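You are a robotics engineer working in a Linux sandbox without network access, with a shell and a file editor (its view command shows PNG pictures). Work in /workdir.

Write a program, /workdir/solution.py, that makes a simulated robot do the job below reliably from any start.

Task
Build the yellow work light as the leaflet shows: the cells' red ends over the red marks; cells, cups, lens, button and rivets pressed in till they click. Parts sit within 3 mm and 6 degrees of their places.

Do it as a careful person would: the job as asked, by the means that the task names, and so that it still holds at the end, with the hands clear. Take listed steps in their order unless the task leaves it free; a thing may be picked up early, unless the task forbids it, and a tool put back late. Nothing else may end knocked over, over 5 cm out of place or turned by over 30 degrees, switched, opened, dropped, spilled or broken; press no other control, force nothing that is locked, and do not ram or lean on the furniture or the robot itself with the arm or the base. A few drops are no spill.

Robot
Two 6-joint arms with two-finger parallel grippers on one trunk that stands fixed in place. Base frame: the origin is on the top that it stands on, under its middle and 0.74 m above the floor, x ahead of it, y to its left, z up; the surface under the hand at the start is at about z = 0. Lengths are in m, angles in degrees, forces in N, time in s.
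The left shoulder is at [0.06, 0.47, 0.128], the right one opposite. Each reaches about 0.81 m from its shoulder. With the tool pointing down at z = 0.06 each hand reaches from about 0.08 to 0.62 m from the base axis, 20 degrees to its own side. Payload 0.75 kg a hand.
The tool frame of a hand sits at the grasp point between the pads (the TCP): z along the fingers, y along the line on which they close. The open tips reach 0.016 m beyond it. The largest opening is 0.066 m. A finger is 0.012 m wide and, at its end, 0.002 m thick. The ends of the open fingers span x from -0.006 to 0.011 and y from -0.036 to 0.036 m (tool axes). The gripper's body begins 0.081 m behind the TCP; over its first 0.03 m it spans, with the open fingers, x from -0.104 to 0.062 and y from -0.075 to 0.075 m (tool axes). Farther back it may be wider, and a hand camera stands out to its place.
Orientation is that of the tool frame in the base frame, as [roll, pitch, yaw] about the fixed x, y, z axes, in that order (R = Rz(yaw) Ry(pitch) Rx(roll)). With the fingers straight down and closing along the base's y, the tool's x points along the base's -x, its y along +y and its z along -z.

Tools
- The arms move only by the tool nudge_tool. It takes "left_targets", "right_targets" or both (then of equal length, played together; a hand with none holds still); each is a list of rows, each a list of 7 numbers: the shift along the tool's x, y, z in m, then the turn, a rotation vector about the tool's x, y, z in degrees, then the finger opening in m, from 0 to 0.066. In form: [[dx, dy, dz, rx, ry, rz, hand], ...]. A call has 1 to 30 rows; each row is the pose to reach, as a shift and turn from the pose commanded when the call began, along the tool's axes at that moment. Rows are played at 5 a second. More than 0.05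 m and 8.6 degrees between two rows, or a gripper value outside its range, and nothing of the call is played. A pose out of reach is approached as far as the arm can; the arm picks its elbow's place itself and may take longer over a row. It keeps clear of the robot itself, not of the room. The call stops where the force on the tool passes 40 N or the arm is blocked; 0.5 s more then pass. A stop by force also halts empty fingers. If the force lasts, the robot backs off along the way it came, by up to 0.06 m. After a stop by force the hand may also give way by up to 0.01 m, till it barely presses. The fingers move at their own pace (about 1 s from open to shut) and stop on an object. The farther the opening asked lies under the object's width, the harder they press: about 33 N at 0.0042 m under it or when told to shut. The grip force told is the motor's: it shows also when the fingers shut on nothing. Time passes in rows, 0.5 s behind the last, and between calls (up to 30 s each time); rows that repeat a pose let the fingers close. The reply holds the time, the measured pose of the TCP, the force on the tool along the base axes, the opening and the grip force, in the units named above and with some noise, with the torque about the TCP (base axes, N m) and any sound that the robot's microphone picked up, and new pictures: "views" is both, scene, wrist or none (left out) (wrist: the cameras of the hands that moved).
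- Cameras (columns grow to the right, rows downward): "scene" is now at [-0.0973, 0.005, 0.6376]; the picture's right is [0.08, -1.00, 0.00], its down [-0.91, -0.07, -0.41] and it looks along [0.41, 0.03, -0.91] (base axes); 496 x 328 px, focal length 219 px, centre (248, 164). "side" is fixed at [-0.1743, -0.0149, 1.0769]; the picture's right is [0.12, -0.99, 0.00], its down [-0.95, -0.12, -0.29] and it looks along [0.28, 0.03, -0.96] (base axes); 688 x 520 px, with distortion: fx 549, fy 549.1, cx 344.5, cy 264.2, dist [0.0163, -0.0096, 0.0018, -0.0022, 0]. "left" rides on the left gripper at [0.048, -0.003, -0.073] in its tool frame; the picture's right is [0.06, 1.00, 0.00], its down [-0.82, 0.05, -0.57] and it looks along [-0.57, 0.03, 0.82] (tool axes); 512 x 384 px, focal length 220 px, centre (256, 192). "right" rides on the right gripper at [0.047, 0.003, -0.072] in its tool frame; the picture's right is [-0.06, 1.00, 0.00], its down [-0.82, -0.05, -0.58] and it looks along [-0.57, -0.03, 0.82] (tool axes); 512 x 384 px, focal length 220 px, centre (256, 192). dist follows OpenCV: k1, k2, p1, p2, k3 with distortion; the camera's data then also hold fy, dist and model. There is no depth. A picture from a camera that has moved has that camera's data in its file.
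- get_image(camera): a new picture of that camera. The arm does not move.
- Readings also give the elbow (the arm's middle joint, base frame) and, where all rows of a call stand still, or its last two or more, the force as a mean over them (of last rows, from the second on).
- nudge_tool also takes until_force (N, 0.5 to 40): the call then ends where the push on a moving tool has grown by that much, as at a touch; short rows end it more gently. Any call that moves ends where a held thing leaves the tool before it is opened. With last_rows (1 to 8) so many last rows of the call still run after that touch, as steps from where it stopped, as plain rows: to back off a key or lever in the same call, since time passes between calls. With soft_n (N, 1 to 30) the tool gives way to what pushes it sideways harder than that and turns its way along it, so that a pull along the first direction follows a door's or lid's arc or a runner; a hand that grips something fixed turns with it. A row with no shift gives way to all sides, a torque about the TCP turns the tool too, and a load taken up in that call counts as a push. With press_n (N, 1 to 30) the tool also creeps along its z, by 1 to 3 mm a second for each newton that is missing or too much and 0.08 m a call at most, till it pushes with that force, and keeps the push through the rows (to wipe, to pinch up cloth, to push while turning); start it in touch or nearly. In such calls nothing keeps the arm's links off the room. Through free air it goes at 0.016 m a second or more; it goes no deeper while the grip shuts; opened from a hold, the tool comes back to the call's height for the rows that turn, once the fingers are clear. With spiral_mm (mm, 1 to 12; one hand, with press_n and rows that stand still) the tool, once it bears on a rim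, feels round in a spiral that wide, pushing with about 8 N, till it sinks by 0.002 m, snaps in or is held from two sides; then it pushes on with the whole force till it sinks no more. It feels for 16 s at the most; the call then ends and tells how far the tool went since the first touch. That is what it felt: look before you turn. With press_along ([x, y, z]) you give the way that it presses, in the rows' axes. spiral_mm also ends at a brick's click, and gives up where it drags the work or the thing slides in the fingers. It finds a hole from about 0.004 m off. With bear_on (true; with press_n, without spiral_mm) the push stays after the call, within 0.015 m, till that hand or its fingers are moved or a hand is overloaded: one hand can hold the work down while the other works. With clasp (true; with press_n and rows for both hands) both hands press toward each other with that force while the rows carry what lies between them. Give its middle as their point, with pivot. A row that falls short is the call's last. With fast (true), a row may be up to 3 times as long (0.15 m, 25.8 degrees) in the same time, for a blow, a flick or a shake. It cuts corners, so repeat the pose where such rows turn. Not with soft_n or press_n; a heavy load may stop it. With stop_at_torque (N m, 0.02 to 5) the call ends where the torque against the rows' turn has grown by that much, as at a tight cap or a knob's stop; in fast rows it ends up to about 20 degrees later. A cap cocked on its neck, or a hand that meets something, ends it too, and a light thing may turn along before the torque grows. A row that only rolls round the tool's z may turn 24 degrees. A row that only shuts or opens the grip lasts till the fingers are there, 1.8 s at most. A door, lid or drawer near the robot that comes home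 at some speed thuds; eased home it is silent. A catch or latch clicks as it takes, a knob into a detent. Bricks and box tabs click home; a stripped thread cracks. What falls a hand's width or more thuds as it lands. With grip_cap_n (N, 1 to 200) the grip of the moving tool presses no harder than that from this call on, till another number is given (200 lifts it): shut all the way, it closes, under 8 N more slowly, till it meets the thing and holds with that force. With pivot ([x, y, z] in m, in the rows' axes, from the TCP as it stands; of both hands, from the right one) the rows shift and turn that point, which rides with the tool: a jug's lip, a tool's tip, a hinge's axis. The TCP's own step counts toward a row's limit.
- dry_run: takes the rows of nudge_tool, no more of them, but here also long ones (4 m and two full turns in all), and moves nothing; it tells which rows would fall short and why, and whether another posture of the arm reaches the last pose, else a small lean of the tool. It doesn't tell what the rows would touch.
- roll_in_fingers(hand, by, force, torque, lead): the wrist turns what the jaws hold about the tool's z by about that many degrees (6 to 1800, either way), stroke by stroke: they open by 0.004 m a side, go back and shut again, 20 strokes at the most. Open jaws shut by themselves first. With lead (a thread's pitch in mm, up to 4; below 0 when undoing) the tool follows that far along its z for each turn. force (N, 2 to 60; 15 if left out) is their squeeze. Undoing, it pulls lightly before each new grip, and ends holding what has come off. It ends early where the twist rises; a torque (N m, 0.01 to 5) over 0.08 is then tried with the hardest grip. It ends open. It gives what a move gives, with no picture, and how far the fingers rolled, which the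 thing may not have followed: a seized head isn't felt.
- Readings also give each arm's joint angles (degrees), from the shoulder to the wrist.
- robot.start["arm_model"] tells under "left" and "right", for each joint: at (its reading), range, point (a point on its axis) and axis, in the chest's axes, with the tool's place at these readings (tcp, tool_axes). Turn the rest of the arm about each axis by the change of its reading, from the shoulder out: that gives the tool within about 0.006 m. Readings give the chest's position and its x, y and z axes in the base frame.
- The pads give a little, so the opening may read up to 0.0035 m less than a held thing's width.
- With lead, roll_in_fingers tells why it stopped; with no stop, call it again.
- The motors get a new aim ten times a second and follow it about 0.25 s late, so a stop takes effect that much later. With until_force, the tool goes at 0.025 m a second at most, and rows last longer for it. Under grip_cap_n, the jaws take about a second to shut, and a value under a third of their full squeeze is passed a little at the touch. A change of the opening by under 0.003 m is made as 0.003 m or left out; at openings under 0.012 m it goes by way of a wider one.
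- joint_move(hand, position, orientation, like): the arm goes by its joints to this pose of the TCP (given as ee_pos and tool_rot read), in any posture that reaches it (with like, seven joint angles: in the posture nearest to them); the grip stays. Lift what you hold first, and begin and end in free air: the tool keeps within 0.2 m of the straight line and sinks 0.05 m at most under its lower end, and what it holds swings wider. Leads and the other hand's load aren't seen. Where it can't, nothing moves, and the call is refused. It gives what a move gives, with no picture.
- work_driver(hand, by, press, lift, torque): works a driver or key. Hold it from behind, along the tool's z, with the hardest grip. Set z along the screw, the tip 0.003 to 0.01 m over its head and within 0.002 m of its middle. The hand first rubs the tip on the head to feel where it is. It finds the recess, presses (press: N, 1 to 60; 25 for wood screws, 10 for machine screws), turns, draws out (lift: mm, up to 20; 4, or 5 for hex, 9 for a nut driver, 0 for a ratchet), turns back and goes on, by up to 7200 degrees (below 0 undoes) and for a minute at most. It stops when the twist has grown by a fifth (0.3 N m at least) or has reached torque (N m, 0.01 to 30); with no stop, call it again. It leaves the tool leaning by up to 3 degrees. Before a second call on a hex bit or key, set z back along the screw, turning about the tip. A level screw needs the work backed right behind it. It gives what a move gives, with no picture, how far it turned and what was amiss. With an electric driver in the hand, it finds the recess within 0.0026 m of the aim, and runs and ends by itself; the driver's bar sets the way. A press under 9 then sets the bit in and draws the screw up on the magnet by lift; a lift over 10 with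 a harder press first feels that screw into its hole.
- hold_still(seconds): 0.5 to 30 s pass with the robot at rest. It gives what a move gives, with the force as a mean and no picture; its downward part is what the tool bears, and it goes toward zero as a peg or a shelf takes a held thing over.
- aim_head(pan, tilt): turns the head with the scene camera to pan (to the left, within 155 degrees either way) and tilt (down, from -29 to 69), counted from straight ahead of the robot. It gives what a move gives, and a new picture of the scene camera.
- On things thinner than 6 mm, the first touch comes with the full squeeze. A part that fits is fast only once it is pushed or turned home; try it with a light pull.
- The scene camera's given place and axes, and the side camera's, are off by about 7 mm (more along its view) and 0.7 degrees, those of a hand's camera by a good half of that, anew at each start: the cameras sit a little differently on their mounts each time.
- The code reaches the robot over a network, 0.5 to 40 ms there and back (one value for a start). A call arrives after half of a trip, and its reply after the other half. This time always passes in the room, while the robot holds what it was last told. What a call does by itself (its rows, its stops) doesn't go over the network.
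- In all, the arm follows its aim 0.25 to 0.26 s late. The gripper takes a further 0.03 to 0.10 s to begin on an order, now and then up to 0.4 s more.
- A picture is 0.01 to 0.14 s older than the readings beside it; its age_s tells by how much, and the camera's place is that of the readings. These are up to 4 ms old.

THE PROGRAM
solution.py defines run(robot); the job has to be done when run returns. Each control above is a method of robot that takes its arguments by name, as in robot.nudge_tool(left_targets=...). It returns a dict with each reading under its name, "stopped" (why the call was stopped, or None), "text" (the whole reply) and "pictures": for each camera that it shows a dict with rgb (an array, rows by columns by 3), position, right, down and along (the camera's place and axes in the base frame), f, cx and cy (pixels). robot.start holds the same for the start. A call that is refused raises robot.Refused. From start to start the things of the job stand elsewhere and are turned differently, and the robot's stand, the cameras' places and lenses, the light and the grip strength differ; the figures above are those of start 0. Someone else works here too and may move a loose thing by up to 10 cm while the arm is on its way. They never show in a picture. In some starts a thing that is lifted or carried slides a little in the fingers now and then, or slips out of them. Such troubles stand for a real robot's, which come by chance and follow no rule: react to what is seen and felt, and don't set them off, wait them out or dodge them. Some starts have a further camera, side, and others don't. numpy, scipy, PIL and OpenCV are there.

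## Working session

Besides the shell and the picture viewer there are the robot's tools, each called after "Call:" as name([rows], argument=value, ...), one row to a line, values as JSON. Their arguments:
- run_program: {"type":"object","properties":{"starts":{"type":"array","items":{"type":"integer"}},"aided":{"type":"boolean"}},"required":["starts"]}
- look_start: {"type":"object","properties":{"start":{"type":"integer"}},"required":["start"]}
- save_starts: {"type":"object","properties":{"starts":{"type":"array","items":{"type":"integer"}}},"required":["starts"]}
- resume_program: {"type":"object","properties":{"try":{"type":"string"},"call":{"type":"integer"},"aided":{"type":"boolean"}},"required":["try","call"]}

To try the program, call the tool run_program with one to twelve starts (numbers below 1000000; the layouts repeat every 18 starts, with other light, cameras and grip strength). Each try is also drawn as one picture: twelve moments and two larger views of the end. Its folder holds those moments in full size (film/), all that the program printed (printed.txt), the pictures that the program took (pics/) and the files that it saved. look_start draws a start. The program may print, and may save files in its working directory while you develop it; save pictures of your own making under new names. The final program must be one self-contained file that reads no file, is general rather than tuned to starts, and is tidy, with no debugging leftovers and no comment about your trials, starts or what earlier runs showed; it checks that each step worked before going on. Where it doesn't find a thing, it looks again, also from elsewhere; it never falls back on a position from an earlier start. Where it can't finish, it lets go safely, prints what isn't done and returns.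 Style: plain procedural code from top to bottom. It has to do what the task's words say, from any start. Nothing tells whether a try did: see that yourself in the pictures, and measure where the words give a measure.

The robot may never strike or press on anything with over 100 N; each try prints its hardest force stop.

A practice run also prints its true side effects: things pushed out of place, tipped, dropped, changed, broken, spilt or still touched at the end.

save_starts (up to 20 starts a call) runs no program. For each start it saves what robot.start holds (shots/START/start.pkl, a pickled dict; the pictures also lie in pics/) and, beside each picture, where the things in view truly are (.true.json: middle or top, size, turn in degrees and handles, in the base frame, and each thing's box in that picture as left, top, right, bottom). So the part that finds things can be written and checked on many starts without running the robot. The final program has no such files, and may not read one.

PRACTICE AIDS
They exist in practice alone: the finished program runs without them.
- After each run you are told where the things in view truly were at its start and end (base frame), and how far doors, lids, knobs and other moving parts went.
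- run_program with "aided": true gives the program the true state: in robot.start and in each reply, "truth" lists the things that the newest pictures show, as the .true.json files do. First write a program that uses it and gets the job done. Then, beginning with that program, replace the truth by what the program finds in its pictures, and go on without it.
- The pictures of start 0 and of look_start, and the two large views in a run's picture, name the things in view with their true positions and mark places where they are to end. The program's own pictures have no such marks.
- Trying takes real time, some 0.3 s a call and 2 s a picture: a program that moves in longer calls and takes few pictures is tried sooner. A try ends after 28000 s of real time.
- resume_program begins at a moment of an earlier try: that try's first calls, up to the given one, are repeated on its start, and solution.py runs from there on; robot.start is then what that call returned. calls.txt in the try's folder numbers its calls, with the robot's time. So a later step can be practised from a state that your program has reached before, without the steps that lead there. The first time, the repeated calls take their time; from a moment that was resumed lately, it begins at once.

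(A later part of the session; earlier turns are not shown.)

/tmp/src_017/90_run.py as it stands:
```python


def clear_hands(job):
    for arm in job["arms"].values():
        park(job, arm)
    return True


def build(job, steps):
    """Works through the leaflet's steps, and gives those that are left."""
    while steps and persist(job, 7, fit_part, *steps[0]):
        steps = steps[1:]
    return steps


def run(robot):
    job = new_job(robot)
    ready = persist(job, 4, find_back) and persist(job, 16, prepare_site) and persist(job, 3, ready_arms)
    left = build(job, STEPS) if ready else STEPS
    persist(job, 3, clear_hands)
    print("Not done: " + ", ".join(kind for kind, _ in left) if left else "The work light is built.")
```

```bash
cd /workdir && cat src/80_work.py src/90_run.py; cat tools/mk.sh; ls tools; cat tools/hooks.py 2>/dev/null
```

```text
# ---------------------------------------------------------------------------------------------
# Picking up, laying down and pressing in
# ---------------------------------------------------------------------------------------------

ASIDES = [(0, 0), (0, 0), (0, 0), (1, 0.7), (-1, -0.7), (-1, 0.7), (1, -0.7)]


def pick(job, thing, choice):
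    arm, grasp, kind = choice["arm"], choice["grasp"], thing["kind"]
    hover = apply(thing["pose"], skin(kind))[:, 2].max() - apply(thing["pose"] @ grasp, TIP[:3, 3])[2] + 10
    arm["tried"] += [thing["pose"] @ grasp, choice["target"] @ grasp]
    take_turn(job, arm)
    arm["grip"] = choice["opening"]
    travel(job, arm, raised(thing["pose"] @ grasp, hover + 8))
    run_up(job, arm, raised(thing["pose"] @ grasp, hover))
    if not locate(job, look(job, arm), thing, 9):
        raise Trouble("the %s has moved" % kind)
    goal = thing["pose"] @ grasp
    align(job, arm, raised(goal, hover), TIP[:3, 3], 1.3)
    sink(job, arm, goal)
    if height_over(arm, goal) > 3:
        rise(job, arm, hover)
        raise Trouble("the fingers did not get round the %s" % kind)
    set_grip(job, arm, 0)
    arm.update(held=thing, hold=inv(stepped(grasp, step_between(goal, tool(arm)) * (1, 0, 1, 0, 1, 0))))
    if not on_light(job, kind, thing["pose"]):
        thing["home"] = thing["pose"]
    check_hold(arm)
    rise(job, arm, 22)
    check_hold(arm)
    find_hold(job, arm, look(job, arm))


def let_go(job, arm, height):
    """Opens a little, but not so far that the fingers' backs bear on anything, and goes up."""
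    thing = arm["held"]
    thing["pose"], arm["held"] = tool(arm) @ arm["hold"], None
    set_grip(job, arm, GRIPS[thing["kind"]]["width"] + 6)
    if arm["opening"] < arm["grip"] - 0.8:
        set_grip(job, arm, arm["opening"] - 3.2)
    rise(job, arm, height)
    set_grip(job, arm, 66)


def lay_down(job, arm, target):
    thing = arm["held"]
    travel(job, arm, raised(target, 20) @ inv(arm["hold"]))
    find_hold(job, arm, look(job, arm))
    run_up(job, arm, raised(target, 10) @ inv(arm["hold"]))
    sink(job, arm, raised(target, -2) @ inv(arm["hold"]))
    let_go(job, arm, apply(target, skin(thing["kind"]))[:, 2].max() + 20)
    thing["pose"] = resting(job, thing["kind"], thing["pose"])[0]
    locate(job, look(job, arm), thing, 12)


def set_aside(job, thing, site, then=None):
    thing["troubles"] = thing.get("troubles", 0) + 1
    choice = plan_aside(job, thing, site, then)
    if choice is None:
        raise Trouble("the %s cannot be gripped" % thing["kind"])
    pick(job, thing, choice)
    lay_down(job, choice["arm"], choice["target"])
    thing.update(troubles=0, laid=True)


def put_back(job, arm):
    """Lays the held part where it came from, or on another free spot."""
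    thing = arm["held"]
    around, opening = obstacles(job, thing), GRIPS[thing["kind"]]["width"] + 7
    for spots in chain([[thing["home"]]], islice(free_spots(job, thing, job["back"]["pose"]), 10)):
        costs = [pose_cost(arm, spot @ inv(arm["hold"]), opening, around, 45) for spot in spots]
        if min(costs) < np.inf:
            return lay_down(job, arm, spots[np.argmin(costs)])
    raise Trouble("there is no room for the %s" % thing["kind"])


def feel(job, arm):
    """Feels round in a small spiral for the way in."""
    play(job, arm, [arm["aim"]] * 2, press_n=6, spiral_mm=3, press_along=(-tool(arm)[2, :3]).tolist())
    arm.update(aim=arm["joints"], adrift=True)


def press(job, arm, forces):
    """Bears straight down with the fingertips, harder and harder, till something clicks."""
    aim, q, clicks = aim_at(arm, arm["joints"]), arm["joints"] + arm["offsets"], job["clicks"]
    levers = np.array([((tool(arm) - forward(arm["hand"], q + step)) @ TIP)[2, 3] for step in np.eye(6) * 0.01]) / (10 * RAD)
    for force in forces:
        reply = play(job, arm, [aim + GIVE * levers * (force - less) for less in (3, 0, 0)])
        if job["clicks"] > clicks or reply["stopped"]:
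            break
    play(job, arm, [(arm["aim"] + aim_at(arm, arm["joints"])) / 2, arm["joints"] + lead(arm["joints"], 0)])


def track_light(job, view):
    """Corrects the light's pose as far as a picture adds to what is known."""
    back = job["back"]
    fit = refine(view, shape_of(back), back["pose"], belief(back["pose"], (1, 1, 1, 0.3, 0.3, 0.3)), neighbours(job, back), (4, 3, 2.5, 2))
    if fit["score"] > 0.4 and fit["count"] > 15:
        back["pose"] = fit["pose"]


def doubt_at(point, certainty):
    """How far sideways a point of the light may be off, where a picture gives its pose this certainty."""
    lever = np.c_[np.eye(3), np.cross(np.eye(3), point).T * RAD][:2]
    return np.sqrt(np.linalg.eigvalsh(lever @ np.linalg.inv(certainty / 8 + belief(np.eye(4), (5, 5, 2, 1, 1, 3))[1]) @ lever.T).max())


def foresee(job, arm, pose):
    """The certainty that a picture from this pose would give of the light, past the held part."""
    back, view = job["back"], dict(arm["optics"], pose=pose @ arm["mount"])
    lines = outline(view, shape_of(back), back["pose"], [(shape_of(arm["held"]), pose @ arm["hold"])])
    seen = inv(view["pose"]) @ back["pose"]
    slopes = edge_slopes(view, seen, lines["edges"][:, :3], image_normals(view, seen, lines["edges"])[1])
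    return 0.6 * slopes.T @ (slopes * lines["weight"][:, None])


def sight_seat(job, arm, goal, seat):
    """Looks at the light past the held part, from near the pose at which the part goes in."""
    back, around, choices = job["back"], obstacles(job, arm["held"]), []
    beside = unit(goal[:3, 1] * (1, 1, 0))
    for forth, aside in ((forth, aside) for forth in (-15, 15, 50, 85) for aside in (0, -60, 60)):
        pose = within_reach(arm, shift(*(forth * np.cross((0, 0, 1), beside) + aside * beside)) @ raised(goal, 30))
        if suits(arm, pose, 0) and clearance(around, apply(pose, moving_points(arm)), 8) >= 8:
            choices.append((doubt_at(seat, foresee(job, arm, pose)), np.hypot(forth, aside) / 250, pose))
    for doubt, _, pose in sorted(choices, key=lambda choice: sum(choice[:2]))[:3]:
        travel(job, arm, pose, easing=0.6)
        view = look(job, arm)
        if (locate(job, view, back, 10) or locate(job, view, back, 28)) and doubt_at(seat, back["certainty"]) < doubt + 1.2:
            return
    job["light lost"] = True
    raise Trouble("the light is not where it was")


def insert(job, arm, place):
    """Brings the held part between its guides, presses it if it is to click, and lets go."""
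    back, kind, clicks = job["back"], arm["held"]["kind"], job["clicks"]
    fit = FITS[kind]
    hover, pressed = fit["entry"] - fit["release"] + 5, fit["clicks"] and not fit["release"]

    def goal(height, aside=(0, 0)):
        return back["pose"] @ shift(*aside, height) @ place @ inv(arm["hold"])

    def under(height):
        return job["clicks"] > clicks or height_over(arm, goal(-fit["release"])) < height

    for attempt, aside in enumerate(ASIDES):
        sight_seat(job, arm, goal(hover), place[:3, 3])
        travel(job, arm, goal(hover + 5), 4)
        run_up(job, arm, goal(hover))
        view = look(job, arm)
        find_hold(job, arm, view)
        track_light(job, view)
        align(job, arm, goal(hover, aside), arm["hold"][:3, 3], 0.6)
        sink(job, arm, goal(0 if fit["release"] else -2, aside))
        check_hold(arm)
        if not under(fit["snug"]) and attempt % 2:
            feel(job, arm)
        if pressed and job["clicks"] == clicks and under(max(fit["snug"], 6)):
            press(job, arm, (10, 17, 24, 31))
        if job["clicks"] > clicks or under(fit["snug"] + 0.25 * attempt) and (attempt or not pressed):
            return let_go(job, arm, 45)
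        rise(job, arm, 10 - height_over(arm, goal(hover)))
    raise Trouble("the %s does not go in" % kind)


def tamp(job, thing):
    """Presses a part that stands in its guides with the fingertips."""
    kind, back = thing["kind"], job["back"]
    top = apply(inv(back["pose"]), thing["pose"][:3, 3] * (1, 1, 0) + (0, 0, apply(thing["pose"], skin(kind))[:, 2].max()))
    opening, around = 12 if kind == "cup" else 0, obstacles(job, thing)
    choices = [(arm, shift(*top) @ turn(z=yaw) @ turn(y=180 - lean) @ inv(TIP), lean)
               for arm in job["arms"].values() for yaw in range(0, 360, 30) for lean in (0, 12, -12, 24)]
    costs = [pose_cost(arm, back["pose"] @ place, opening, around, 40) + abs(lean) / 4
             + np.linalg.norm(step_between(tool(arm), back["pose"] @ place)) / 150 for arm, place, lean in choices]
    if min(costs) == np.inf:
        raise Trouble("the %s cannot be pressed" % kind)
    arm, place, _ = choices[np.argmin(costs)]
    arm["tried"].append(back["pose"] @ place)
    take_turn(job, arm)
    arm["grip"] = opening
    travel(job, arm, raised(back["pose"] @ place, 22))
    view, clicks, meant = look(job, arm), job["clicks"], inv(back["pose"]) @ thing["pose"]
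    locate(job, view, back, 10)
    thing["pose"] = back["pose"] @ meant
    if kind != "lens" or not locate(job, view, thing, 8) or np.linalg.norm(step_between(back["pose"] @ meant, thing["pose"])[:2]) < 3:
        run_up(job, arm, raised(back["pose"] @ place, 8))
        align(job, arm, raised(back["pose"] @ place, 8), TIP[:3, 3], 1.2)
        sink(job, arm, raised(back["pose"] @ place, -14))
        if job["clicks"] == clicks:
            press(job, arm, (12, 19, 26, 33, 50))
    rise(job, arm, 45)
    set_grip(job, arm, 66)


def add_to_light(job, thing, seat):
    back, (x, y, z) = job["back"], seat[:3, 3]
    if thing["kind"] == "cell":
        added = [box(x - 32.5, x + 21.3, -6.5, 6.5, 5, 19, "green", False), box(x + 21.3, x + 32.5, -6.5, 6.5, 5, 19, "red", False)]
    else:
        added = [(form, tuple(np.add(size, (x, y, z, x, y, z) if form == "box" else (x, y, z, z, 0, 0))), surface, edges)
                 for form, size, surface, edges in SOLIDS[thing["kind"]] if (form, surface) != ("box", "hole")]
    back["solids"] = back.get("solids", SOLIDS["back"]) + added
    back["shape"] = shape(back["solids"], 2.5)
    forget(job, thing)
    job["left"][thing["kind"]] -= 1
    for arm in job["arms"].values():
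        arm["tried"] = []


def next_part(job, kind):
    """The part to take next: one that was left on the light, else the least tried and nearest."""
    for search in (survey, sweep):
        if not things_of(job, kind):
            search(job, kind)
    if not things_of(job, kind):
        job["refuted"] = []
        raise Trouble("no %s is in sight" % kind)
    return min(things_of(job, kind), key=lambda thing: (
        not on_light(job, kind, thing["pose"]), thing.get("troubles", 0),
        from_shoulder(nearer_arm(job, thing)["hand"], thing["pose"][:3, 3]) * (not thing.get("laid"))))


def lies_home(job, view, thing, seat):
    """Whether a picture leaves no doubt that a part lies level and down on its seat."""
    if not locate(job, view, thing, 6):
        return True
    off = step_between(job["back"]["pose"] @ seat, thing["pose"])
    return off[2] < 2.8 and (inv(job["back"]["pose"]) @ thing["pose"])[2, 2] > np.cos(3.5 * RAD)


def fit_part(job, kind, seat):
    """One go at a step of the leaflet; tells whether the step is done."""
    if np.linalg.norm((job["site"] - job["back"]["pose"])[:2, 3]) > 40 and not any(prepare_site(job) for _ in range(8)):
        return False
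    thing = next_part(job, kind)
    if not inspect(job, nearer_arm(job, thing), thing):
        return False
    targets = seats(job, kind, seat)
    choice = plan(job, thing, thing["pose"], targets)
    if choice["cost"] > 18:
        set_aside(job, thing, job["back"]["pose"], targets)
        return False
    arm, place = choice["arm"], inv(job["back"]["pose"]) @ choice["target"]
    pick(job, thing, choice)
    clicks = job["clicks"]
    insert(job, arm, place)
    view = look(job, arm)
    track_light(job, view)
    if FITS[kind]["clicks"] and job["clicks"] == clicks:
        tamp(job, thing)
    done = job["clicks"] > clicks if FITS[kind]["clicks"] else lies_home(job, view, thing, seat)
    if done:
        add_to_light(job, thing, seat)
    return done


def recover(job):
    """Frees the hands after a trouble, and finds the light again if it was lost."""
    for arm in job["arms"].values():
        thing = arm["held"]
        if thing and not holding(arm):
            thing.update(pose=resting(job, thing["kind"], tool(arm) @ arm["hold"])[0], sure=False)
            arm["held"] = None
            rise(job, arm, 35)
        if arm["held"]:
            put_back(job, arm)
        elif arm["grip"] < 66:
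            rise(job, arm, 20)
            set_grip(job, arm, 66)
    if job["light lost"]:
        if not seek(job, nearer_arm(job, job["back"]), job["back"]):
            raise Trouble("the light is not in sight")
        job["light lost"] = False


def prepare_site(job):
    """One go at getting the back to where it can be built on; tells whether it is there."""
    back = job["back"]
    site, near = choose_site(job)
    if np.linalg.norm(step_between(site, back["pose"])[[0, 1, 5]]) < 12:
        job["site"] = site
        return True
    arm = nearer_arm(job, back)
    for gap, thing in near:
        if not thing["sure"]:
            inspect(job, arm, thing)
            return False
    if near and near[0][0] < 14:
        if inspect(job, arm, near[0][1]):
            set_aside(job, near[0][1], site)
        return False
    choice = plan(job, back, back["pose"], [site, site @ turn(z=180)])
    if choice["cost"] == np.inf:
        raise Trouble("the back cannot be gripped")
    job["light lost"] = True
    pick(job, back, choice)
    lay_down(job, choice["arm"], choice["target"])
    job["light lost"], job["site"] = False, site
    return True


def persist(job, tries, step, *details):
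    for _ in range(tries):
        try:
            recover(job)
            if step(job, *details):
                return True
        except Trouble as trouble:
            print("Trying again:", trouble)
    return False


def find_back(job):
    back = job["back"] = next_part(job, "back")
    if not calibrate(job, nearer_arm(job, back)):
        forget(job, back)
    return back["sure"]


def correct_head(job):
    """Learns from the back, whose place is known now, how far off the head's camera is."""
    clear_hands(job)
    view = scene_view(job, *GLANCES[0])
    hide_room(job, view)
    for seen in find_things(view, {kind: int(kind == "back") for kind in FOOTPRINTS}, [], []):
        bias = (job["back"]["pose"] - seen["pose"])[:3, 3]
        if np.linalg.norm(bias) < 50:
            job["bias"], job["leaflet"] = bias, shift(*bias) @ job["leaflet"]
            for thing in job["things"]:
                thing["pose"] = thing["pose"] if thing["sure"] else shift(*bias) @ thing["pose"]
    return True


def ready_arms(job):
    job["light lost"] = not all(arm["known"] or calibrate(job, arm) for arm in job["arms"].values())
    return not job["light lost"]


def new_job(robot):
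    arms = {hand: {"hand": hand, "offsets": np.zeros(6), "mount": nominal_mount(hand), "known": False,
                   "grip": 66.0, "adrift": True, "held": None, "tried": []} for hand in SHOULDERS}
    job = {"robot": robot, "arms": arms, "things": [], "refuted": [], "bias": np.zeros(3), "leaflet": flat(470, 0, 0),
           "leaflet seen": False, "light lost": False, "clicks": 0,
           "left": {kind: max(1, sum(kind == step[0] for step in STEPS)) for kind in FOOTPRINTS}}
    take_readings(job, robot.start)
    for arm in arms.values():
        arm["aim"] = arm["joints"]
    return job


def build(job, steps):
    """Works through the leaflet's steps, and gives those that are left."""
    while steps and persist(job, 9, fit_part, *steps[0]):
        steps = steps[1:]
    return steps


def run(robot):
    job = new_job(robot)
    ready = all(persist(job, tries, step) for tries, step in ((4, find_back), (2, correct_head), (16, prepare_site), (3, ready_arms)))
    left = build(job, STEPS) if ready else STEPS
    job["light lost"] = False
    persist(job, 3, clear_hands)
    print("Not done: " + ", ".join(kind for kind, _ in left) if left else "The work light is built.")
#!/bin/bash
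# mk.sh [stop step] [resume checkpoint]; mk.sh final
cd /workdir
if [ "$1" = final ]; then cat src/[0-9]*.py > solution.py; else
(cat src/[0-9]*.py tools/hooks.py; echo "_STOP, _RESUME = ${1:-99}, '$2'") > solution.py; fi
python3 -c "import ast;ast.parse(open('solution.py').read())" && wc -l solution.py
ba_back.py
base.py
cups.py
data.py
dev.py
ed.py
held.py
hooks.py
kin.py
mk.sh
mock.py
mont.py
pfit.py
snap.py
tr.sh
truth.py
zoom.py


# ===== development hooks (not part of the final program) =====
import pickle as _pk, time as _time, copy as _copy, os as _os, traceback as _tb
np.set_printoptions(precision=1, suppress=True, linewidth=220)
_S = {'calls': 0, 't': 0, 'truth': None, 'job': None, 'snaps': []}
_OUT = []
def _say(*a):
    line = '%3d %5.0f ' % (_S['calls'], _S['t']) + ' '.join(str(x) for x in a)
    _OUT.append(line)
    with open('trace.txt', 'a') as f: f.write(line + '\n')
class _Robot:
    def __init__(self, r): self._r = r; self.start = r.start; self.Refused = r.Refused
    def __getattr__(self, n):
        def call(**k):
            r = getattr(self._r, n)(**k)
            if n != 'dry_run': _S['calls'] += 1
            _S['t'] = r.get('time', _S['t'])
            if r.get('truth'): _S['truth'] = r['truth']
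            extra = [l for l in r['text'].split('\n') if not l.startswith(('time', 'left', 'right', 'chest', 'head', 'stops so', 'truth'))]
            if extra and n != 'dry_run': _say('   TEXT', ' | '.join(extra)[:260])
            _S['last'] = r
            return r
        return call
def _p(T): return np.r_[T[:3, 3], Rotation.from_matrix(T[:3, :3]).as_euler('xyz', degrees=True)]
def _state(job): return _pk.dumps({k: v for k, v in job.items() if k != 'robot'})
def _wrap(name, after=None, before=None):
    if name not in globals(): return
    f = globals()[name]
    def g(*a, **k):
        b = before(*a, **k) if before else None
        t = _time.process_time(); r = f(*a, **k); _S['dt'] = _time.process_time() - t
        if after: after(r, b, *a, **k)
        return r
    globals()[name] = g
def _true(name):
    T = _S['truth'] or []
    T = T['things'] if isinstance(T, dict) else T
    return [t for t in T if name in t['name']]
_NAMES = {'back': 'light back', 'front': 'light front'}
def _rel():
    b = _true('light back')
    if not b: return ''
    B = flat(b[0]['centre'][0] * 1000, b[0]['centre'][1] * 1000, b[0]['yaw']); out = []
    for t in _true(''):
        c = apply(inv(B), np.array(t['centre']) * 1000)
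        if abs(c[0]) < 110 and abs(c[1]) < 32 and t is not b[0]: out.append('%s%s y%d t%d' % (t['name'].split()[-1], c, wrap(t['yaw'] - b[0]['yaw']), t['tilt']))
    return 'back %s %s | ' % (b[0]['centre'], b[0]['yaw']) + '; '.join(out[-5:])
def _look(r, b, job, arm):
    _S['snaps'].append((_S['calls'], arm['hand'], _state(job), {k: v for k, v in r['picture'].items() if k != 'rgb'}, _S['truth']))
_wrap('look', _look)
_wrap('best_fit', lambda r, b, job, view, thing, radius: _say('  fit', thing['kind'], 'r%d' % radius, 's%.2f n%.0f' % (r['score'], r['count']), 'step', step_between(thing['pose'], r['pose']), 'at', _p(r['pose'] @ inv(lying(thing['kind'])))[[0, 1, 2, 5]], '%.1fs' % _S['dt']))
_wrap('find_hold', lambda r, b, job, arm, view: _say('  hold', r, (np.linalg.inv(np.eye(4)) @ np.eye(4) is None) or '', 'step', step_between(inv(b), inv(arm['hold'])) * -1, 'open %.1f' % arm['opening']), lambda job, arm, view: arm['hold'])
_wrap('track_light', lambda r, b, job, view: _say('  track', step_between(b, job['back']['pose'])), lambda job, view: job['back']['pose'])
_wrap('solve_arm', lambda r, b, arm, s, *a: _say('  solve', arm['hand'], len(s), 'misfit %.2f' % r[1], 'off', arm['offsets'], 'mount', step_between(arm['first mount'], arm['mount']), 'back', _p(r[0])[[0, 1, 5]], '%.1fs' % _S['dt']))
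_wrap('sight_back', lambda r, b, *a: r[0] is None and _say('  sight_back failed'))
_wrap('sight_seat', lambda r, b, job, arm, goal, seat: _say('  sight', step_between(goal, tool(arm))[:2].round(), 'doubt %.2f' % doubt_at(seat, job['back']['certainty']), 'foreseen %.2f' % doubt_at(seat, foresee(job, arm, tool(arm)))))
def _plan(r, b, job, thing, pose, targets):
    if pose is thing['pose']: _say(' plan', thing['kind'], 'cost %.1f' % r['cost'], *((r['arm']['hand'], 'open', r['opening'], 'tool', _p(pose @ r['grasp']), '->', _p(r['target'] @ r['grasp'])) if 'arm' in r else ()), '%.1fs' % _S['dt'])
_wrap('plan', _plan)
_wrap('choose_site', lambda r, b, job: _say(' site', _p(r[0])[[0, 1, 5]], [(round(g), t['kind'], t['sure']) for g, t in r[1]]))
_wrap('take_stock', lambda r, b, job, view: _say(' stock', 'leaf', _p(job['leaflet'])[[0, 1, 5]], ' '.join('%s(%.0f,%.0f)' % (t['kind'], *footing(t)[:2, 3]) for t in job['things']), '%.1fs' % _S['dt']))
def _miss(arm, goal, point=TIP[:3, 3]): return np.r_[apply(tool(arm), point) - apply(goal, point), goal[:3, :3] @ step_between(goal, tool(arm))[3:]]
_wrap('align', lambda r, b, job, arm, goal, point, tol: _say('  align', _S['calls'] - b[0], 'from', b[1], 'to', _miss(arm, goal, point), 'trim', np.round(arm['bias'] * 100).astype(int)), lambda job, arm, goal, point, tol: (_S['calls'], _miss(arm, goal, point)))
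def _sink_before(job, arm, goal): _S['sink'] = (goal, [])
def _sink_after(r, b, job, arm, goal): _say('  sink', ' '.join(_S['sink'][1]), 'miss', _miss(arm, goal)); _S['sink'] = None
_wrap('sink', _sink_after, _sink_before)
_wrap('play', lambda r, b, job, arm, *a, **k: _S.get('sink') and _S['sink'][1].append('%.1f,%.1f,%.1f/%.0f' % (*_miss(arm, _S['sink'][0])[:3], arm['force'][2])))
_wrap('reset_aim', lambda r, b, job, arm: _say('  reset', arm['hand'], np.round((arm['aim'] - arm['joints']) * 100).astype(int)))
_wrap('set_grip', lambda r, b, job, arm, o: o == 0 and _say('  grip %.1f' % arm['opening'], _S['last'][arm['hand'] + '_grasp_force']))
def _press_before(job, arm, *a): _S['sink'] = (tool(arm), [])
def _press_after(r, b, job, arm, *a): _say('  press', ' '.join(_S['sink'][1])); _S['sink'] = None
_wrap('press', _press_after, _press_before)
_wrap('add_to_light', lambda r, b, job, thing, seat: _say('DONE', thing['kind'], 'by hand', _p(inv(job['back']['pose']) @ thing['pose'])[:3] - seat[:3, 3], _rel()))
_wrap('feel', lambda r, b, job, arm: _say('  feel moved', _miss(arm, b), 'F', arm['force']), lambda job, arm: tool(arm))
_print = print
def print(*a):
    if str(a[0]).startswith(('Trying', 'Not done', 'The work')): _say('TROUBLE' if a[0].startswith('Try') else 'RESULT', *a)
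    _print(*a)
_wrap('tamp', None, lambda job, thing: _say(' tamp', _rel()))
_wrap('inspect', lambda r, b, job, arm, thing: _say(' inspect', thing['kind'], r))
def _checkpoint(job, kind, seat):
    n = [i for i, s in enumerate(STEPS) if s[1] is seat][0]; _S['job'] = job
    _say('STEP', n, kind)
    _pk.dump((n, _S['calls'], _state(job)), open('ck_%03d.pkl' % _S['calls'], 'wb'))
    if n >= _STOP: raise SystemExit
_wrap('fit_part', None, _checkpoint)
_run = run
def run(robot):
    R = _Robot(robot)
    try:
        if _RESUME:
            n, _S['calls'], st = _pk.load(open(_RESUME, 'rb')); job = _pk.loads(st); job['robot'] = R
            job.setdefault('clicks', 0); job.setdefault('light lost', False); take_readings(job, robot.start)
            for arm in job['arms'].values(): arm['adrift'] = True
            build(job, STEPS[n:]); persist(job, 3, clear_hands)
        else:
            _run(R)
    except SystemExit:
        pass
    except Exception:
        _say('CRASH', _tb.format_exc()[-900:]); print(_OUT[-1])
    finally:
        _say('END', 'cpu %.0f' % _time.process_time()); print(_OUT[-1])
        _pk.dump(_S['snaps'], open('snaps.pkl', 'wb'))
```

```bash
cd /workdir && cat /tmp/c.py; echo ------; cat tools/held.py; echo -----; cat tools/snap.py; echo ----; cat tools/dev.py; echo ---; cat tools/ed.py; echo; cat tools/tr.sh; ls runs | tail -40 | tr '\n' ' '
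```

```text
import sys; A=sys.argv[1:]; sys.argv=['x']
exec(open('/workdir/tools/snap.py').read().split("if __name__")[0])
ims=[]
for a in A:
    run,st,c=map(int,a.split(','))
    job,arm,view=snap(rundir(run,st),c); thing=arm['held']; pose=tool(arm)@arm['hold']; others=neighbours(job,thing)
    print(a,'hold',step_between(turn(y=90)@np.eye(4),arm['hold'])[:3],arm['hold'][:3,3],arm['hold'][:3,2])
    res=[]
    for pitch in (0,-7,7,-14,14):
      for dx,dz in ((0,0),(0,4),(-4,0),(4,0)):
        p=tool(arm)@shift(dx,0,dz)@shift(*arm['hold'][:3,3])@turn(y=pitch)@shift(*-arm['hold'][:3,3])@arm['hold']
        prior=belief(pose,(2,0.25,1.5,0.5,10,0.5),tool(arm))
        f=refine(view,shape_of(thing),p,prior,others,(8,)+REACHES); h=inv(tool(arm))@f['pose']
        res.append((f['score']*np.sqrt(f['count']),f['score'],f['count'],*h[:3,3],np.degrees(np.arctan(h[2,2]/h[0,2])),pitch,dx,dz,f['pose']))
    res.sort(key=lambda r:-r[0]); seen=[]
    for r in res:
        k=np.array([r[3],r[5],r[6]/2])
        if all(np.linalg.norm(k-s)>1 for s in seen): seen.append(k); print('   ',np.array(r[:-1]))
        if len(seen)>3: break
    ims.append(overlay(view,[(shape_of(thing),res[0][-1],others,(255,0,255))],3,(190,20,320,270),str(st)))
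mont(ims,'/workdir/v/a.png',4)
------
import sys; A=sys.argv[1:]; sys.argv=['x']
exec(open('/workdir/tools/snap.py').read().split("if __name__")[0])
ims=[]
for a in A:
    run,st,c=map(int,a.split(','))
    job,arm,view=snap(rundir(run,st),c); t=arm['held']
    p=project(view,apply(inv(view['pose'])@t['pose'],(SHAPES[t['kind']]['low']+SHAPES[t['kind']]['high'])/2)); w=int(os.environ.get('W',50)); s=200/w
    ims.append(overlay(view,[(shape_of(t),t['pose'],neighbours(job,t),(0,0,255))],s,(int(p[0]-w),int(max(p[1]-w,0)),int(p[0]+w),int(max(p[1]-w,0)+2*w)),str(st)))
mont(ims,'/workdir/v/a.png',4)
-----
import sys,glob,pickle,os,time
sys.path.insert(0,'/workdir/tools')
exec(''.join(open(f).read() for f in sorted(glob.glob('/workdir/src/[0-9]*.py'))))
from mont import mont
from data import label
np.set_printoptions(precision=2,suppress=True,linewidth=200)
_C={}
def rundir(run,start=None): return glob.glob(f'/workdir/runs/{run:03d}_start{"*" if start is None else start}')[0]
def snaps(d):
    if d not in _C: _C[d]=pickle.load(open(d+'/snaps.pkl','rb'))
    return _C[d]
def snap(d,call):
    S=snaps(d); k=[i for i,s in enumerate(S) if s[0]>=call][0]; n,h,st,pic,tr=S[k]; job=pickle.loads(st); arm=job['arms'][h]
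    F=sorted((f for f in glob.glob(f'{d}/pics/*.png') if f.endswith(('left.png','right.png')) and not os.path.basename(f).startswith('000')),key=lambda f:int(os.path.basename(f).split('_')[0]))
    pic=dict(pic,rgb=cv2.imread(F[k])[:,:,::-1]); view=make_view(pic,tool(arm)@arm['mount']); hide_fingers(view,arm['mount'],arm['opening']); view['picture']=pic; view['call']=n; view['truth']=tr
    return job,arm,view
def overlay(view,items,s=2,box=None,txt=''):
    """items: (solid,pose,others,colour)"""
    im=cv2.resize(np.ascontiguousarray(view['picture']['rgb'][:,:,::-1]),None,fx=s,fy=s,interpolation=cv2.INTER_CUBIC)
    for solid,pose,others,col in items:
        L=outline(view,solid,pose,others)
        for p in project(view,apply(inv(view['pose'])@pose,L['edges'][:,:3])): cv2.circle(im,tuple(int(v) for v in (p+.5)*s*16-8),16,col,-1,cv2.LINE_AA,4)
    if box is not None: im=im[int(box[1]*s):int(box[3]*s),int(box[0]*s):int(box[2]*s)]
    return label(im,f"{view['call']} {txt}")
def show(job,arm,view,s=2,box=None,txt=''):
    return overlay(view,[(shape_of(t),t['pose'],neighbours(job,t),(0,0,255) if t is arm['held'] else (0,255,0) if t['sure'] else (255,0,255)) for t in job['things'] if np.linalg.norm(t['pose'][:3,3]-view['pose'][:3,3])<330],s,box,txt)
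if __name__=='__main__':
    d=rundir(int(sys.argv[1]),int(sys.argv[2])); s=float(sys.argv[3]); ims=[]
    for c in sys.argv[4:]:
        job,arm,view=snap(d,int(c)); ims.append(show(job,arm,view,s,(0,0,512,int(os.environ.get('H',300)))))
    mont(ims,'/workdir/v/a.png',max(1,int(1600/512/s)))
----
import sys,glob,time
sys.path.insert(0,'/workdir/tools')
for _f in('10_geom','20_shapes','25_parts','30_vision','35_fingers'): exec(open(f'/workdir/src/{_f}.py').read())
from data import *
from mont import mont
np.set_printoptions(precision=2,suppress=True,linewidth=200)
def given(p):
    T=np.eye(4); T[:3,:3]=Rotation.from_matrix(np.array([p['right'],p['down'],p['along']]).T).as_matrix(); T[:3,3]=np.array(p['position'])*1000; return T
def toolpose(r,h):
    T=np.eye(4); T[:3,:3]=Rotation.from_euler('xyz',r[h+'_tool_rot'],degrees=True).as_matrix(); T[:3,3]=np.array(r[h+'_ee_pos'])*1000; return T
def draw(view,res,s=2,box=None,txt=''):
    im=np.clip(view['rgb'][:,:,::-1]*(0.6+0.4*view['open'][:,:,None]),0,255).astype(np.uint8); im=cv2.resize(im,None,fx=s,fy=s,interpolation=cv2.INTER_CUBIC)
    for r in res if isinstance(res,list) else [res]:
        if 'lines' not in r: continue
        px=project(view,apply(inv(view['pose'])@r['pose'],r['lines']['edges'][:,:3]))
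        for p,w,lw in zip(px,r['weight'],r['lines']['weight']):
            cv2.circle(im,tuple(int(v) for v in (p+.5)*s*16-8),14,(0,255,0) if w>0.2*lw else (255,0,255),-1,cv2.LINE_AA,4)
    if box is not None: im=im[int(box[1]*s):int(box[3]*s),int(box[0]*s):int(box[2]*s)]
    return label(im,txt)
def dark_mask(view):
    d=(view['features'][:,:,0]<-0.7)&(abs(view['features'][:,:,1]-0.25)<0.35); d[:120]=0
    n,lab=cv2.connectedComponents(d.astype(np.uint8)); m=np.isin(lab,[k for k in set(lab[-1])|set(lab[200:,0])|set(lab[200:,-1]) if k])
    view['open']=1-cv2.dilate(m.astype(np.uint8),np.ones((7,7))).astype(np.float32)

def nominal(h):
    side=1 if h=='left' else -1
    T=np.eye(4); r=unit(np.array([side*0.0595,0.998,0])); a=unit(np.array([-0.574,side*0.0343,0.818])); T[:3,:3]=Rotation.from_matrix(np.array([r,np.cross(a,r),a]).T).as_matrix(); T[:3,3]=47.5,-3*side,-72.5; return T
_M={}
def mount_of(run,h):
    if (run,h) not in _M:
        v=[v for v in load(run) if v['cam']==h][0]; _M[run,h]=fit_mount(v['pic'],nominal(h),v['r'][h+'_opening']*1000)[1]
    return _M[run,h]
def hview(v):
    h=v['cam']; M=mount_of(v['run'],h); view=make_view(v['pic'],toolpose(v['r'],h)@M); hide_fingers(view,M,v['r'][h+'_opening']*1000); return view
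---
def sub(f, a, b):
    f='/workdir/src/'+f if not f.startswith(('/','tools')) else f
    s=open(f).read(); assert s.count(a)==1, (f,s.count(a),a[:80]); open(f,'w').write(s.replace(a,b))
def fn(f, name, new):
    """replace a top-level function"""
    import re
    f='/workdir/src/'+f; s=open(f).read()
    m=re.search(r'^def %s\(.*?(?=^\S|\Z)'%name, s, re.S|re.M); 
    m=re.search(r'^def %s\((?:.*\n)(?:(?:[ \t].*)?\n)*'%name, s, re.M); assert m,(f,name)
    tail='\n\n' if m.end()<len(s) else ''
    open(f,'w').write(s[:m.start()]+(new.strip('\n')+'\n'+tail if new.strip() else '')+s[m.end():])

#!/bin/bash
# tr.sh RUN START FROM TO [pattern] [width]
sed 's/  */ /g; s/\[ /[/g; s/ \]/]/g; s/-0\. /0 /g; s/0\. /0 /g; s/ [0-9.]*s$//; s/ miss \[.*//' /workdir/runs/$(printf %03d $1)_start$2/trace.txt | awk -v a=$3 -v b=$4 '$1+0>=a && $1+0<=b' | grep -E "${5:-.}" | cut -c1-${6:-170}
010_start29 011_start30 011_start31 011_start32 011_start33 011_start34 011_start35 012_start18 012_start20 013_start18 014_start18 014_start23 014_start32 014_start35 015_start23 015_start32 016_start18 016_start23 016_start32 016_start35 017_start36 017_start37 017_start38 017_start39 017_start40 017_start41 017_start42 017_start43 018_start44 018_start45 018_start46 018_start47 018_start48 018_start49 018_start50 018_start51 018_start52 018_start53 018_start54 018_start55 
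```

```bash
cd /workdir && tools/tr.sh 018 48 120 215 "" 230
```

```text
tools/tr.sh: line 3: printf: 018: invalid octal number
sed: can't read /workdir/runs/001_start48/trace.txt: No such file or directory
```

```bash
cd /workdir && tools/tr.sh 18 48 120 215 "" 230; python3 /tmp/c.py 18,48,163 18,48,168 18,48,180 18,48,194 18,49,142 18,49,147 18,49,163 18,45,82
```

```text
120 240 fit cell r9 s0.75 n66 step [0.1 0.1 -0.1 -0.4 0 0.] at [226.8 544.5 -0.1 157.8]
120 240 align 0 from [0.4 0.6 0.6 0 -0.1 -0.5] to [0.4 0.6 0.6 0 -0.1 -0.5] trim [-6 -1 10 0 -5 -22]
125 247 sink 0.0,0.5,19.8/5 0.3,-0.2,13.9/5 0.8,0.2,8.6/5 0.1,-0.0,2.5/6 1.0,0.3,-0.4/6
126 248 grip 17.0 32.5
128 250 hold True step [0.1 0.1 0.6 0 1.3 -0.] open 17.0
131 257 fit back r10 s0.93 n98 step [-2.4 -3.5 -0.3 0 -0.1 -0.9] at [237.7 -35.9 -0.3 15.4]
131 257 sight [-15. 0.] doubt 0.38 foreseen 0.40
134 263 hold True step [0.4 0.1 -0.4 0 0.7 -0.] open 17.0
134 263 track [-0.3 0.2 -0.3 0 -0.1 0.]
137 270 align 3 from [0.5 1.1 -3.8 0.5 -0.7 0.1] to [-0.1 -0.5 -1. 0 0.1 -0.1] trim [-3 -23 -24 -6 20 -8]
143 278 sink 0.1,0.2,15.2/4 -0.0,0.2,9.5/4 0.0,-0.6,8.5/8 0.0,-0.5,7.4/11 0.1,-0.8,4.3/8 0.1,-0.8,3.9/8
144 279 TEXT heard: snap
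145 280 press 0.0,0.4,-0.7/11 0.0,0.5,-0.6/-1
149 284 track [0.2 -0.2 0.3 0 0 -0.]
149 284 DONE cell by hand [-0.1 -0.1 1.] back [0.241, -0.036, 0.022] 15.0 | cell[-59.2 -0.7 14.] y0 t6
149 284 STEP 1 cell
151 290 fit cell r28 s0.83 n69 step [-0.2 2.2 -10.1 -2.4 0 -0.] at [470.9 284.3 0.2 56.4]
151 290 fit rivet r28 s0.80 n22 step [-0.1 2.5 14.3 14.3 0 -0.] at [493.8 160.1 0 14.3]
151 290 inspect cell True
151 290 plan cell cost 3.7 left open 29 tool [472.8 287.2 19.2 -180 0 -123.6] -> [254.4 -31.3 22.8 -180 0.2 -164.7]
155 300 fit cell r9 s0.79 n67 step [0 -0.1 -0.3 -0.2 0 0.] at [470.8 284. 0.2 56.6]
155 300 align 0 from [0.3 0.5 -0.8 0.1 -0.1 -0.5] to [0.3 0.5 -0.8 0.1 -0.1 -0.5] trim [1 -4 -2 -8 10 -15]
160 306 sink -0.1,0.1,17.2/4 0.4,-0.1,11.1/5 -0.6,0.5,3.9/3 0.4,-0.1,1.1/5 0.3,-0.2,-0.0/5
161 308 grip 17.0 32.4
163 309 hold True step [4.1 0 3.3 0 2.5 0.2] open 17.0
165 314 fit back r10 s0.87 n136 step [0.1 0.3 -0.1 0 0.1 0.1] at [237.7 -35.7 -0.3 15.4]
165 314 sight [12. 0.] doubt 0.36 foreseen 0.33
168 320 hold True step [-0.2 0 0 0 -0.6 0.1] open 17.0
168 320 track [-0.1 0.1 -0.2 0 0 0.]
171 327 align 3 from [0 -1.3 -0.6 0.2 -0.7 -0.2] to [0 0.1 0.4 0.1 0.1 0.2] trim [0 -31 15 0 -3 0]
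174 331 sink -0.2,0.7,18.4/7 -0.5,0.4,14.9/8 -0.5,0.3,14.8/14
177 334 fit back r10 s0.85 n131 step [0 0.1 0.4 0 0 -0.] at [237.5 -35.5 -0.1 15.4]
177 334 sight [13. -1.] doubt 0.35 foreseen 0.35
180 340 hold True step [-5. 0 0.5 0 0 0.3] open 17.0
180 340 track [0 0.1 -0.3 0 0 0.]
182 345 align 2 from [4.4 0.8 -2.1 0.2 -0.1 -0.5] to [-0.4 0 -1.3 -0.1 0.2 -0.1] trim [-5 -27 -10 20 20 -31]
185 349 sink -0.1,0.3,14.8/5 0.5,-0.1,13.4/12 0.6,-0.3,13.2/15
186 365 TEXT the left tool went since the first touch: [0.0002, -0.0006, -0.0011]
186 365 feel moved [0.4 -1. -1.1 -0.6 -0.4 0.7] F [0 0.9 9.4]
189 368 reset left [1 -33 -12 -1 5 3]
191 371 fit back r10 s0.90 n138 step [-3.2 3.4 0.2 0 0 -1.] at [233.4 -33.1 -0.2 14.4]
191 371 sight [14. 2.] doubt 0.36 foreseen 0.36
194 376 hold True step [-1. 0 2.8 0 1.2 -0.3] open 17.0
194 376 track [0.2 0.2 -0.3 0 -0.1 -0.]
197 384 align 3 from [1.2 0.7 -5.1 0 1.4 0.5] to [0.8 -1.1 1.3 -0.2 -0.1 0.3] trim [-8 -14 -19 18 16 1]
200 388 sink -0.7,1.1,14.7/3 0.0,-0.3,10.6/6 0.2,-0.4,10.0/14
205 393 press -0.0,-0.0,-0.1/10 -0.0,-0.1,-0.2/18 -0.0,-0.1,-0.3/23 -0.3,-0.0,-1.8/27 -0.3,0.1,-1.6/-4
209 397 track [-0.2 0 0.3 0 0 0.]
209 397 tamp back [0.237, -0.033, 0.022] 15.0 | cell[-58.9 0.3 14.] y-1 t6; cell[13.3 -0.5 19.] y0 t15
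211 401 fit back r10 s0.88 n126 step [0 0.3 -0.1 0.1 -0.1 0.1] at [233.3 -32.7 -0.3 14.5]
212 404 align 0 from [0 1.1 -2.9 0.2 0.2 0.] to [0 1.1 -2.9 0.2 0.2 0.] trim [-6 -11 -18 8 11 -7]
214 406 sink 0.4,-0.5,15.6/6 0.8,-2.2,14.8/10
18,48,163 hold [-8.17  0.    4.04] [4.04 0.   8.17] [-1.  0. -0.]
    [  2.87   0.49  34.08   8.61   0.12  10.5   -4.58 -14.     4.     0.  ]
    [  1.39   0.31  20.8    2.7    0.02   8.69 -18.46  14.    -4.     0.  ]
    [ 0.92  0.23 15.48  4.38 -0.04  8.91 13.87  7.   -4.    0.  ]
    [  0.76   0.2   13.65   4.06   0.12   8.48   3.84 -14.     0.     4.  ]
18,48,168 hold [-11.15   0.06   8.62] [ 8.62  0.06 11.15] [-1.   -0.    0.04]
    [  3.91   0.61  41.61   8.28   0.05  11.45  -1.23 -14.     0.     0.  ]
    [ 2.9   0.5  33.3  11.79 -0.04 11.89 10.01 -7.    4.    0.  ]
    [ 2.56  0.44 33.68 12.47 -0.07 12.24  4.31 14.    4.    0.  ]
18,48,180 hold [-11.23   0.08   8.33] [ 8.33  0.08 11.23] [-1.   -0.    0.03]
    [  3.64   0.59  38.5    8.26   0.13  11.21   9.42 -14.     4.     0.  ]
    [ 1.37  0.31 20.1  11.35  0.15 11.76 10.11  7.    4.    0.  ]
18,48,194 hold [-11.7   0.1   3.3] [ 3.3  0.1 11.7] [-1.   -0.01  0.03]
    [  5.03   0.72  48.27   5.98  -0.03  13.29   8.22 -14.     4.     0.  ]
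    [ 4.57  0.65 49.41  8.47  0.12 10.35  6.9  -7.    4.    0.  ]
    [ 3.89  0.6  41.47  2.68 -0.06 13.53  0.36 -7.    0.    4.  ]
    [ 3.87  0.6  41.35  3.11 -0.04 14.69  4.04 -7.    0.    0.  ]
18,49,142 hold [-9.81  0.   -2.07] [-2.07  0.    9.81] [-1.  0. -0.]
    [ 6.31  0.82 58.89 -3.69 -0.01 11.77  0.56  7.    0.    0.  ]
18,49,147 hold [-11.71  -0.01  -3.7 ] [-3.7  -0.01 11.71] [-1.    0.   -0.01]
    [ 5.43  0.76 51.12 -0.47 -0.01  9.15  1.45 14.    4.    0.  ]
    [ 4.74  0.68 48.53 -3.72 -0.11 11.6  -0.09  0.   -4.    0.  ]
    [ 4.72  0.68 47.62 -2.78 -0.13 11.    0.82 -7.    0.    4.  ]
    [  4.61   0.68  46.41  -2.02  -0.01  10.15   0.39 -14.     4.     0.  ]
18,49,163 hold [-9.8  -0.02 -1.51] [-1.51 -0.02  9.8 ] [-1.    0.   -0.01]
    [ 4.98  0.68 53.64 -2.88  0.04  8.61 10.44 14.   -4.    0.  ]
    [  4.38   0.66  44.24  -2.01  -0.01   8.31  13.98 -14.     4.     0.  ]
    [ 2.71  0.47 32.77  1.45  0.07  8.84 13.67  0.    4.    0.  ]
    [ 2.41  0.44 30.13  1.29 -0.03  8.61 16.27 -7.    4.    0.  ]
18,45,82 hold [-10.57   0.     4.16] [ 4.16  0.   10.57] [-0.98  0.    0.17]
    [  5.92   0.81  53.78   2.57  -0.02  12.37 -10.99 -14.     0.     0.  ]
```

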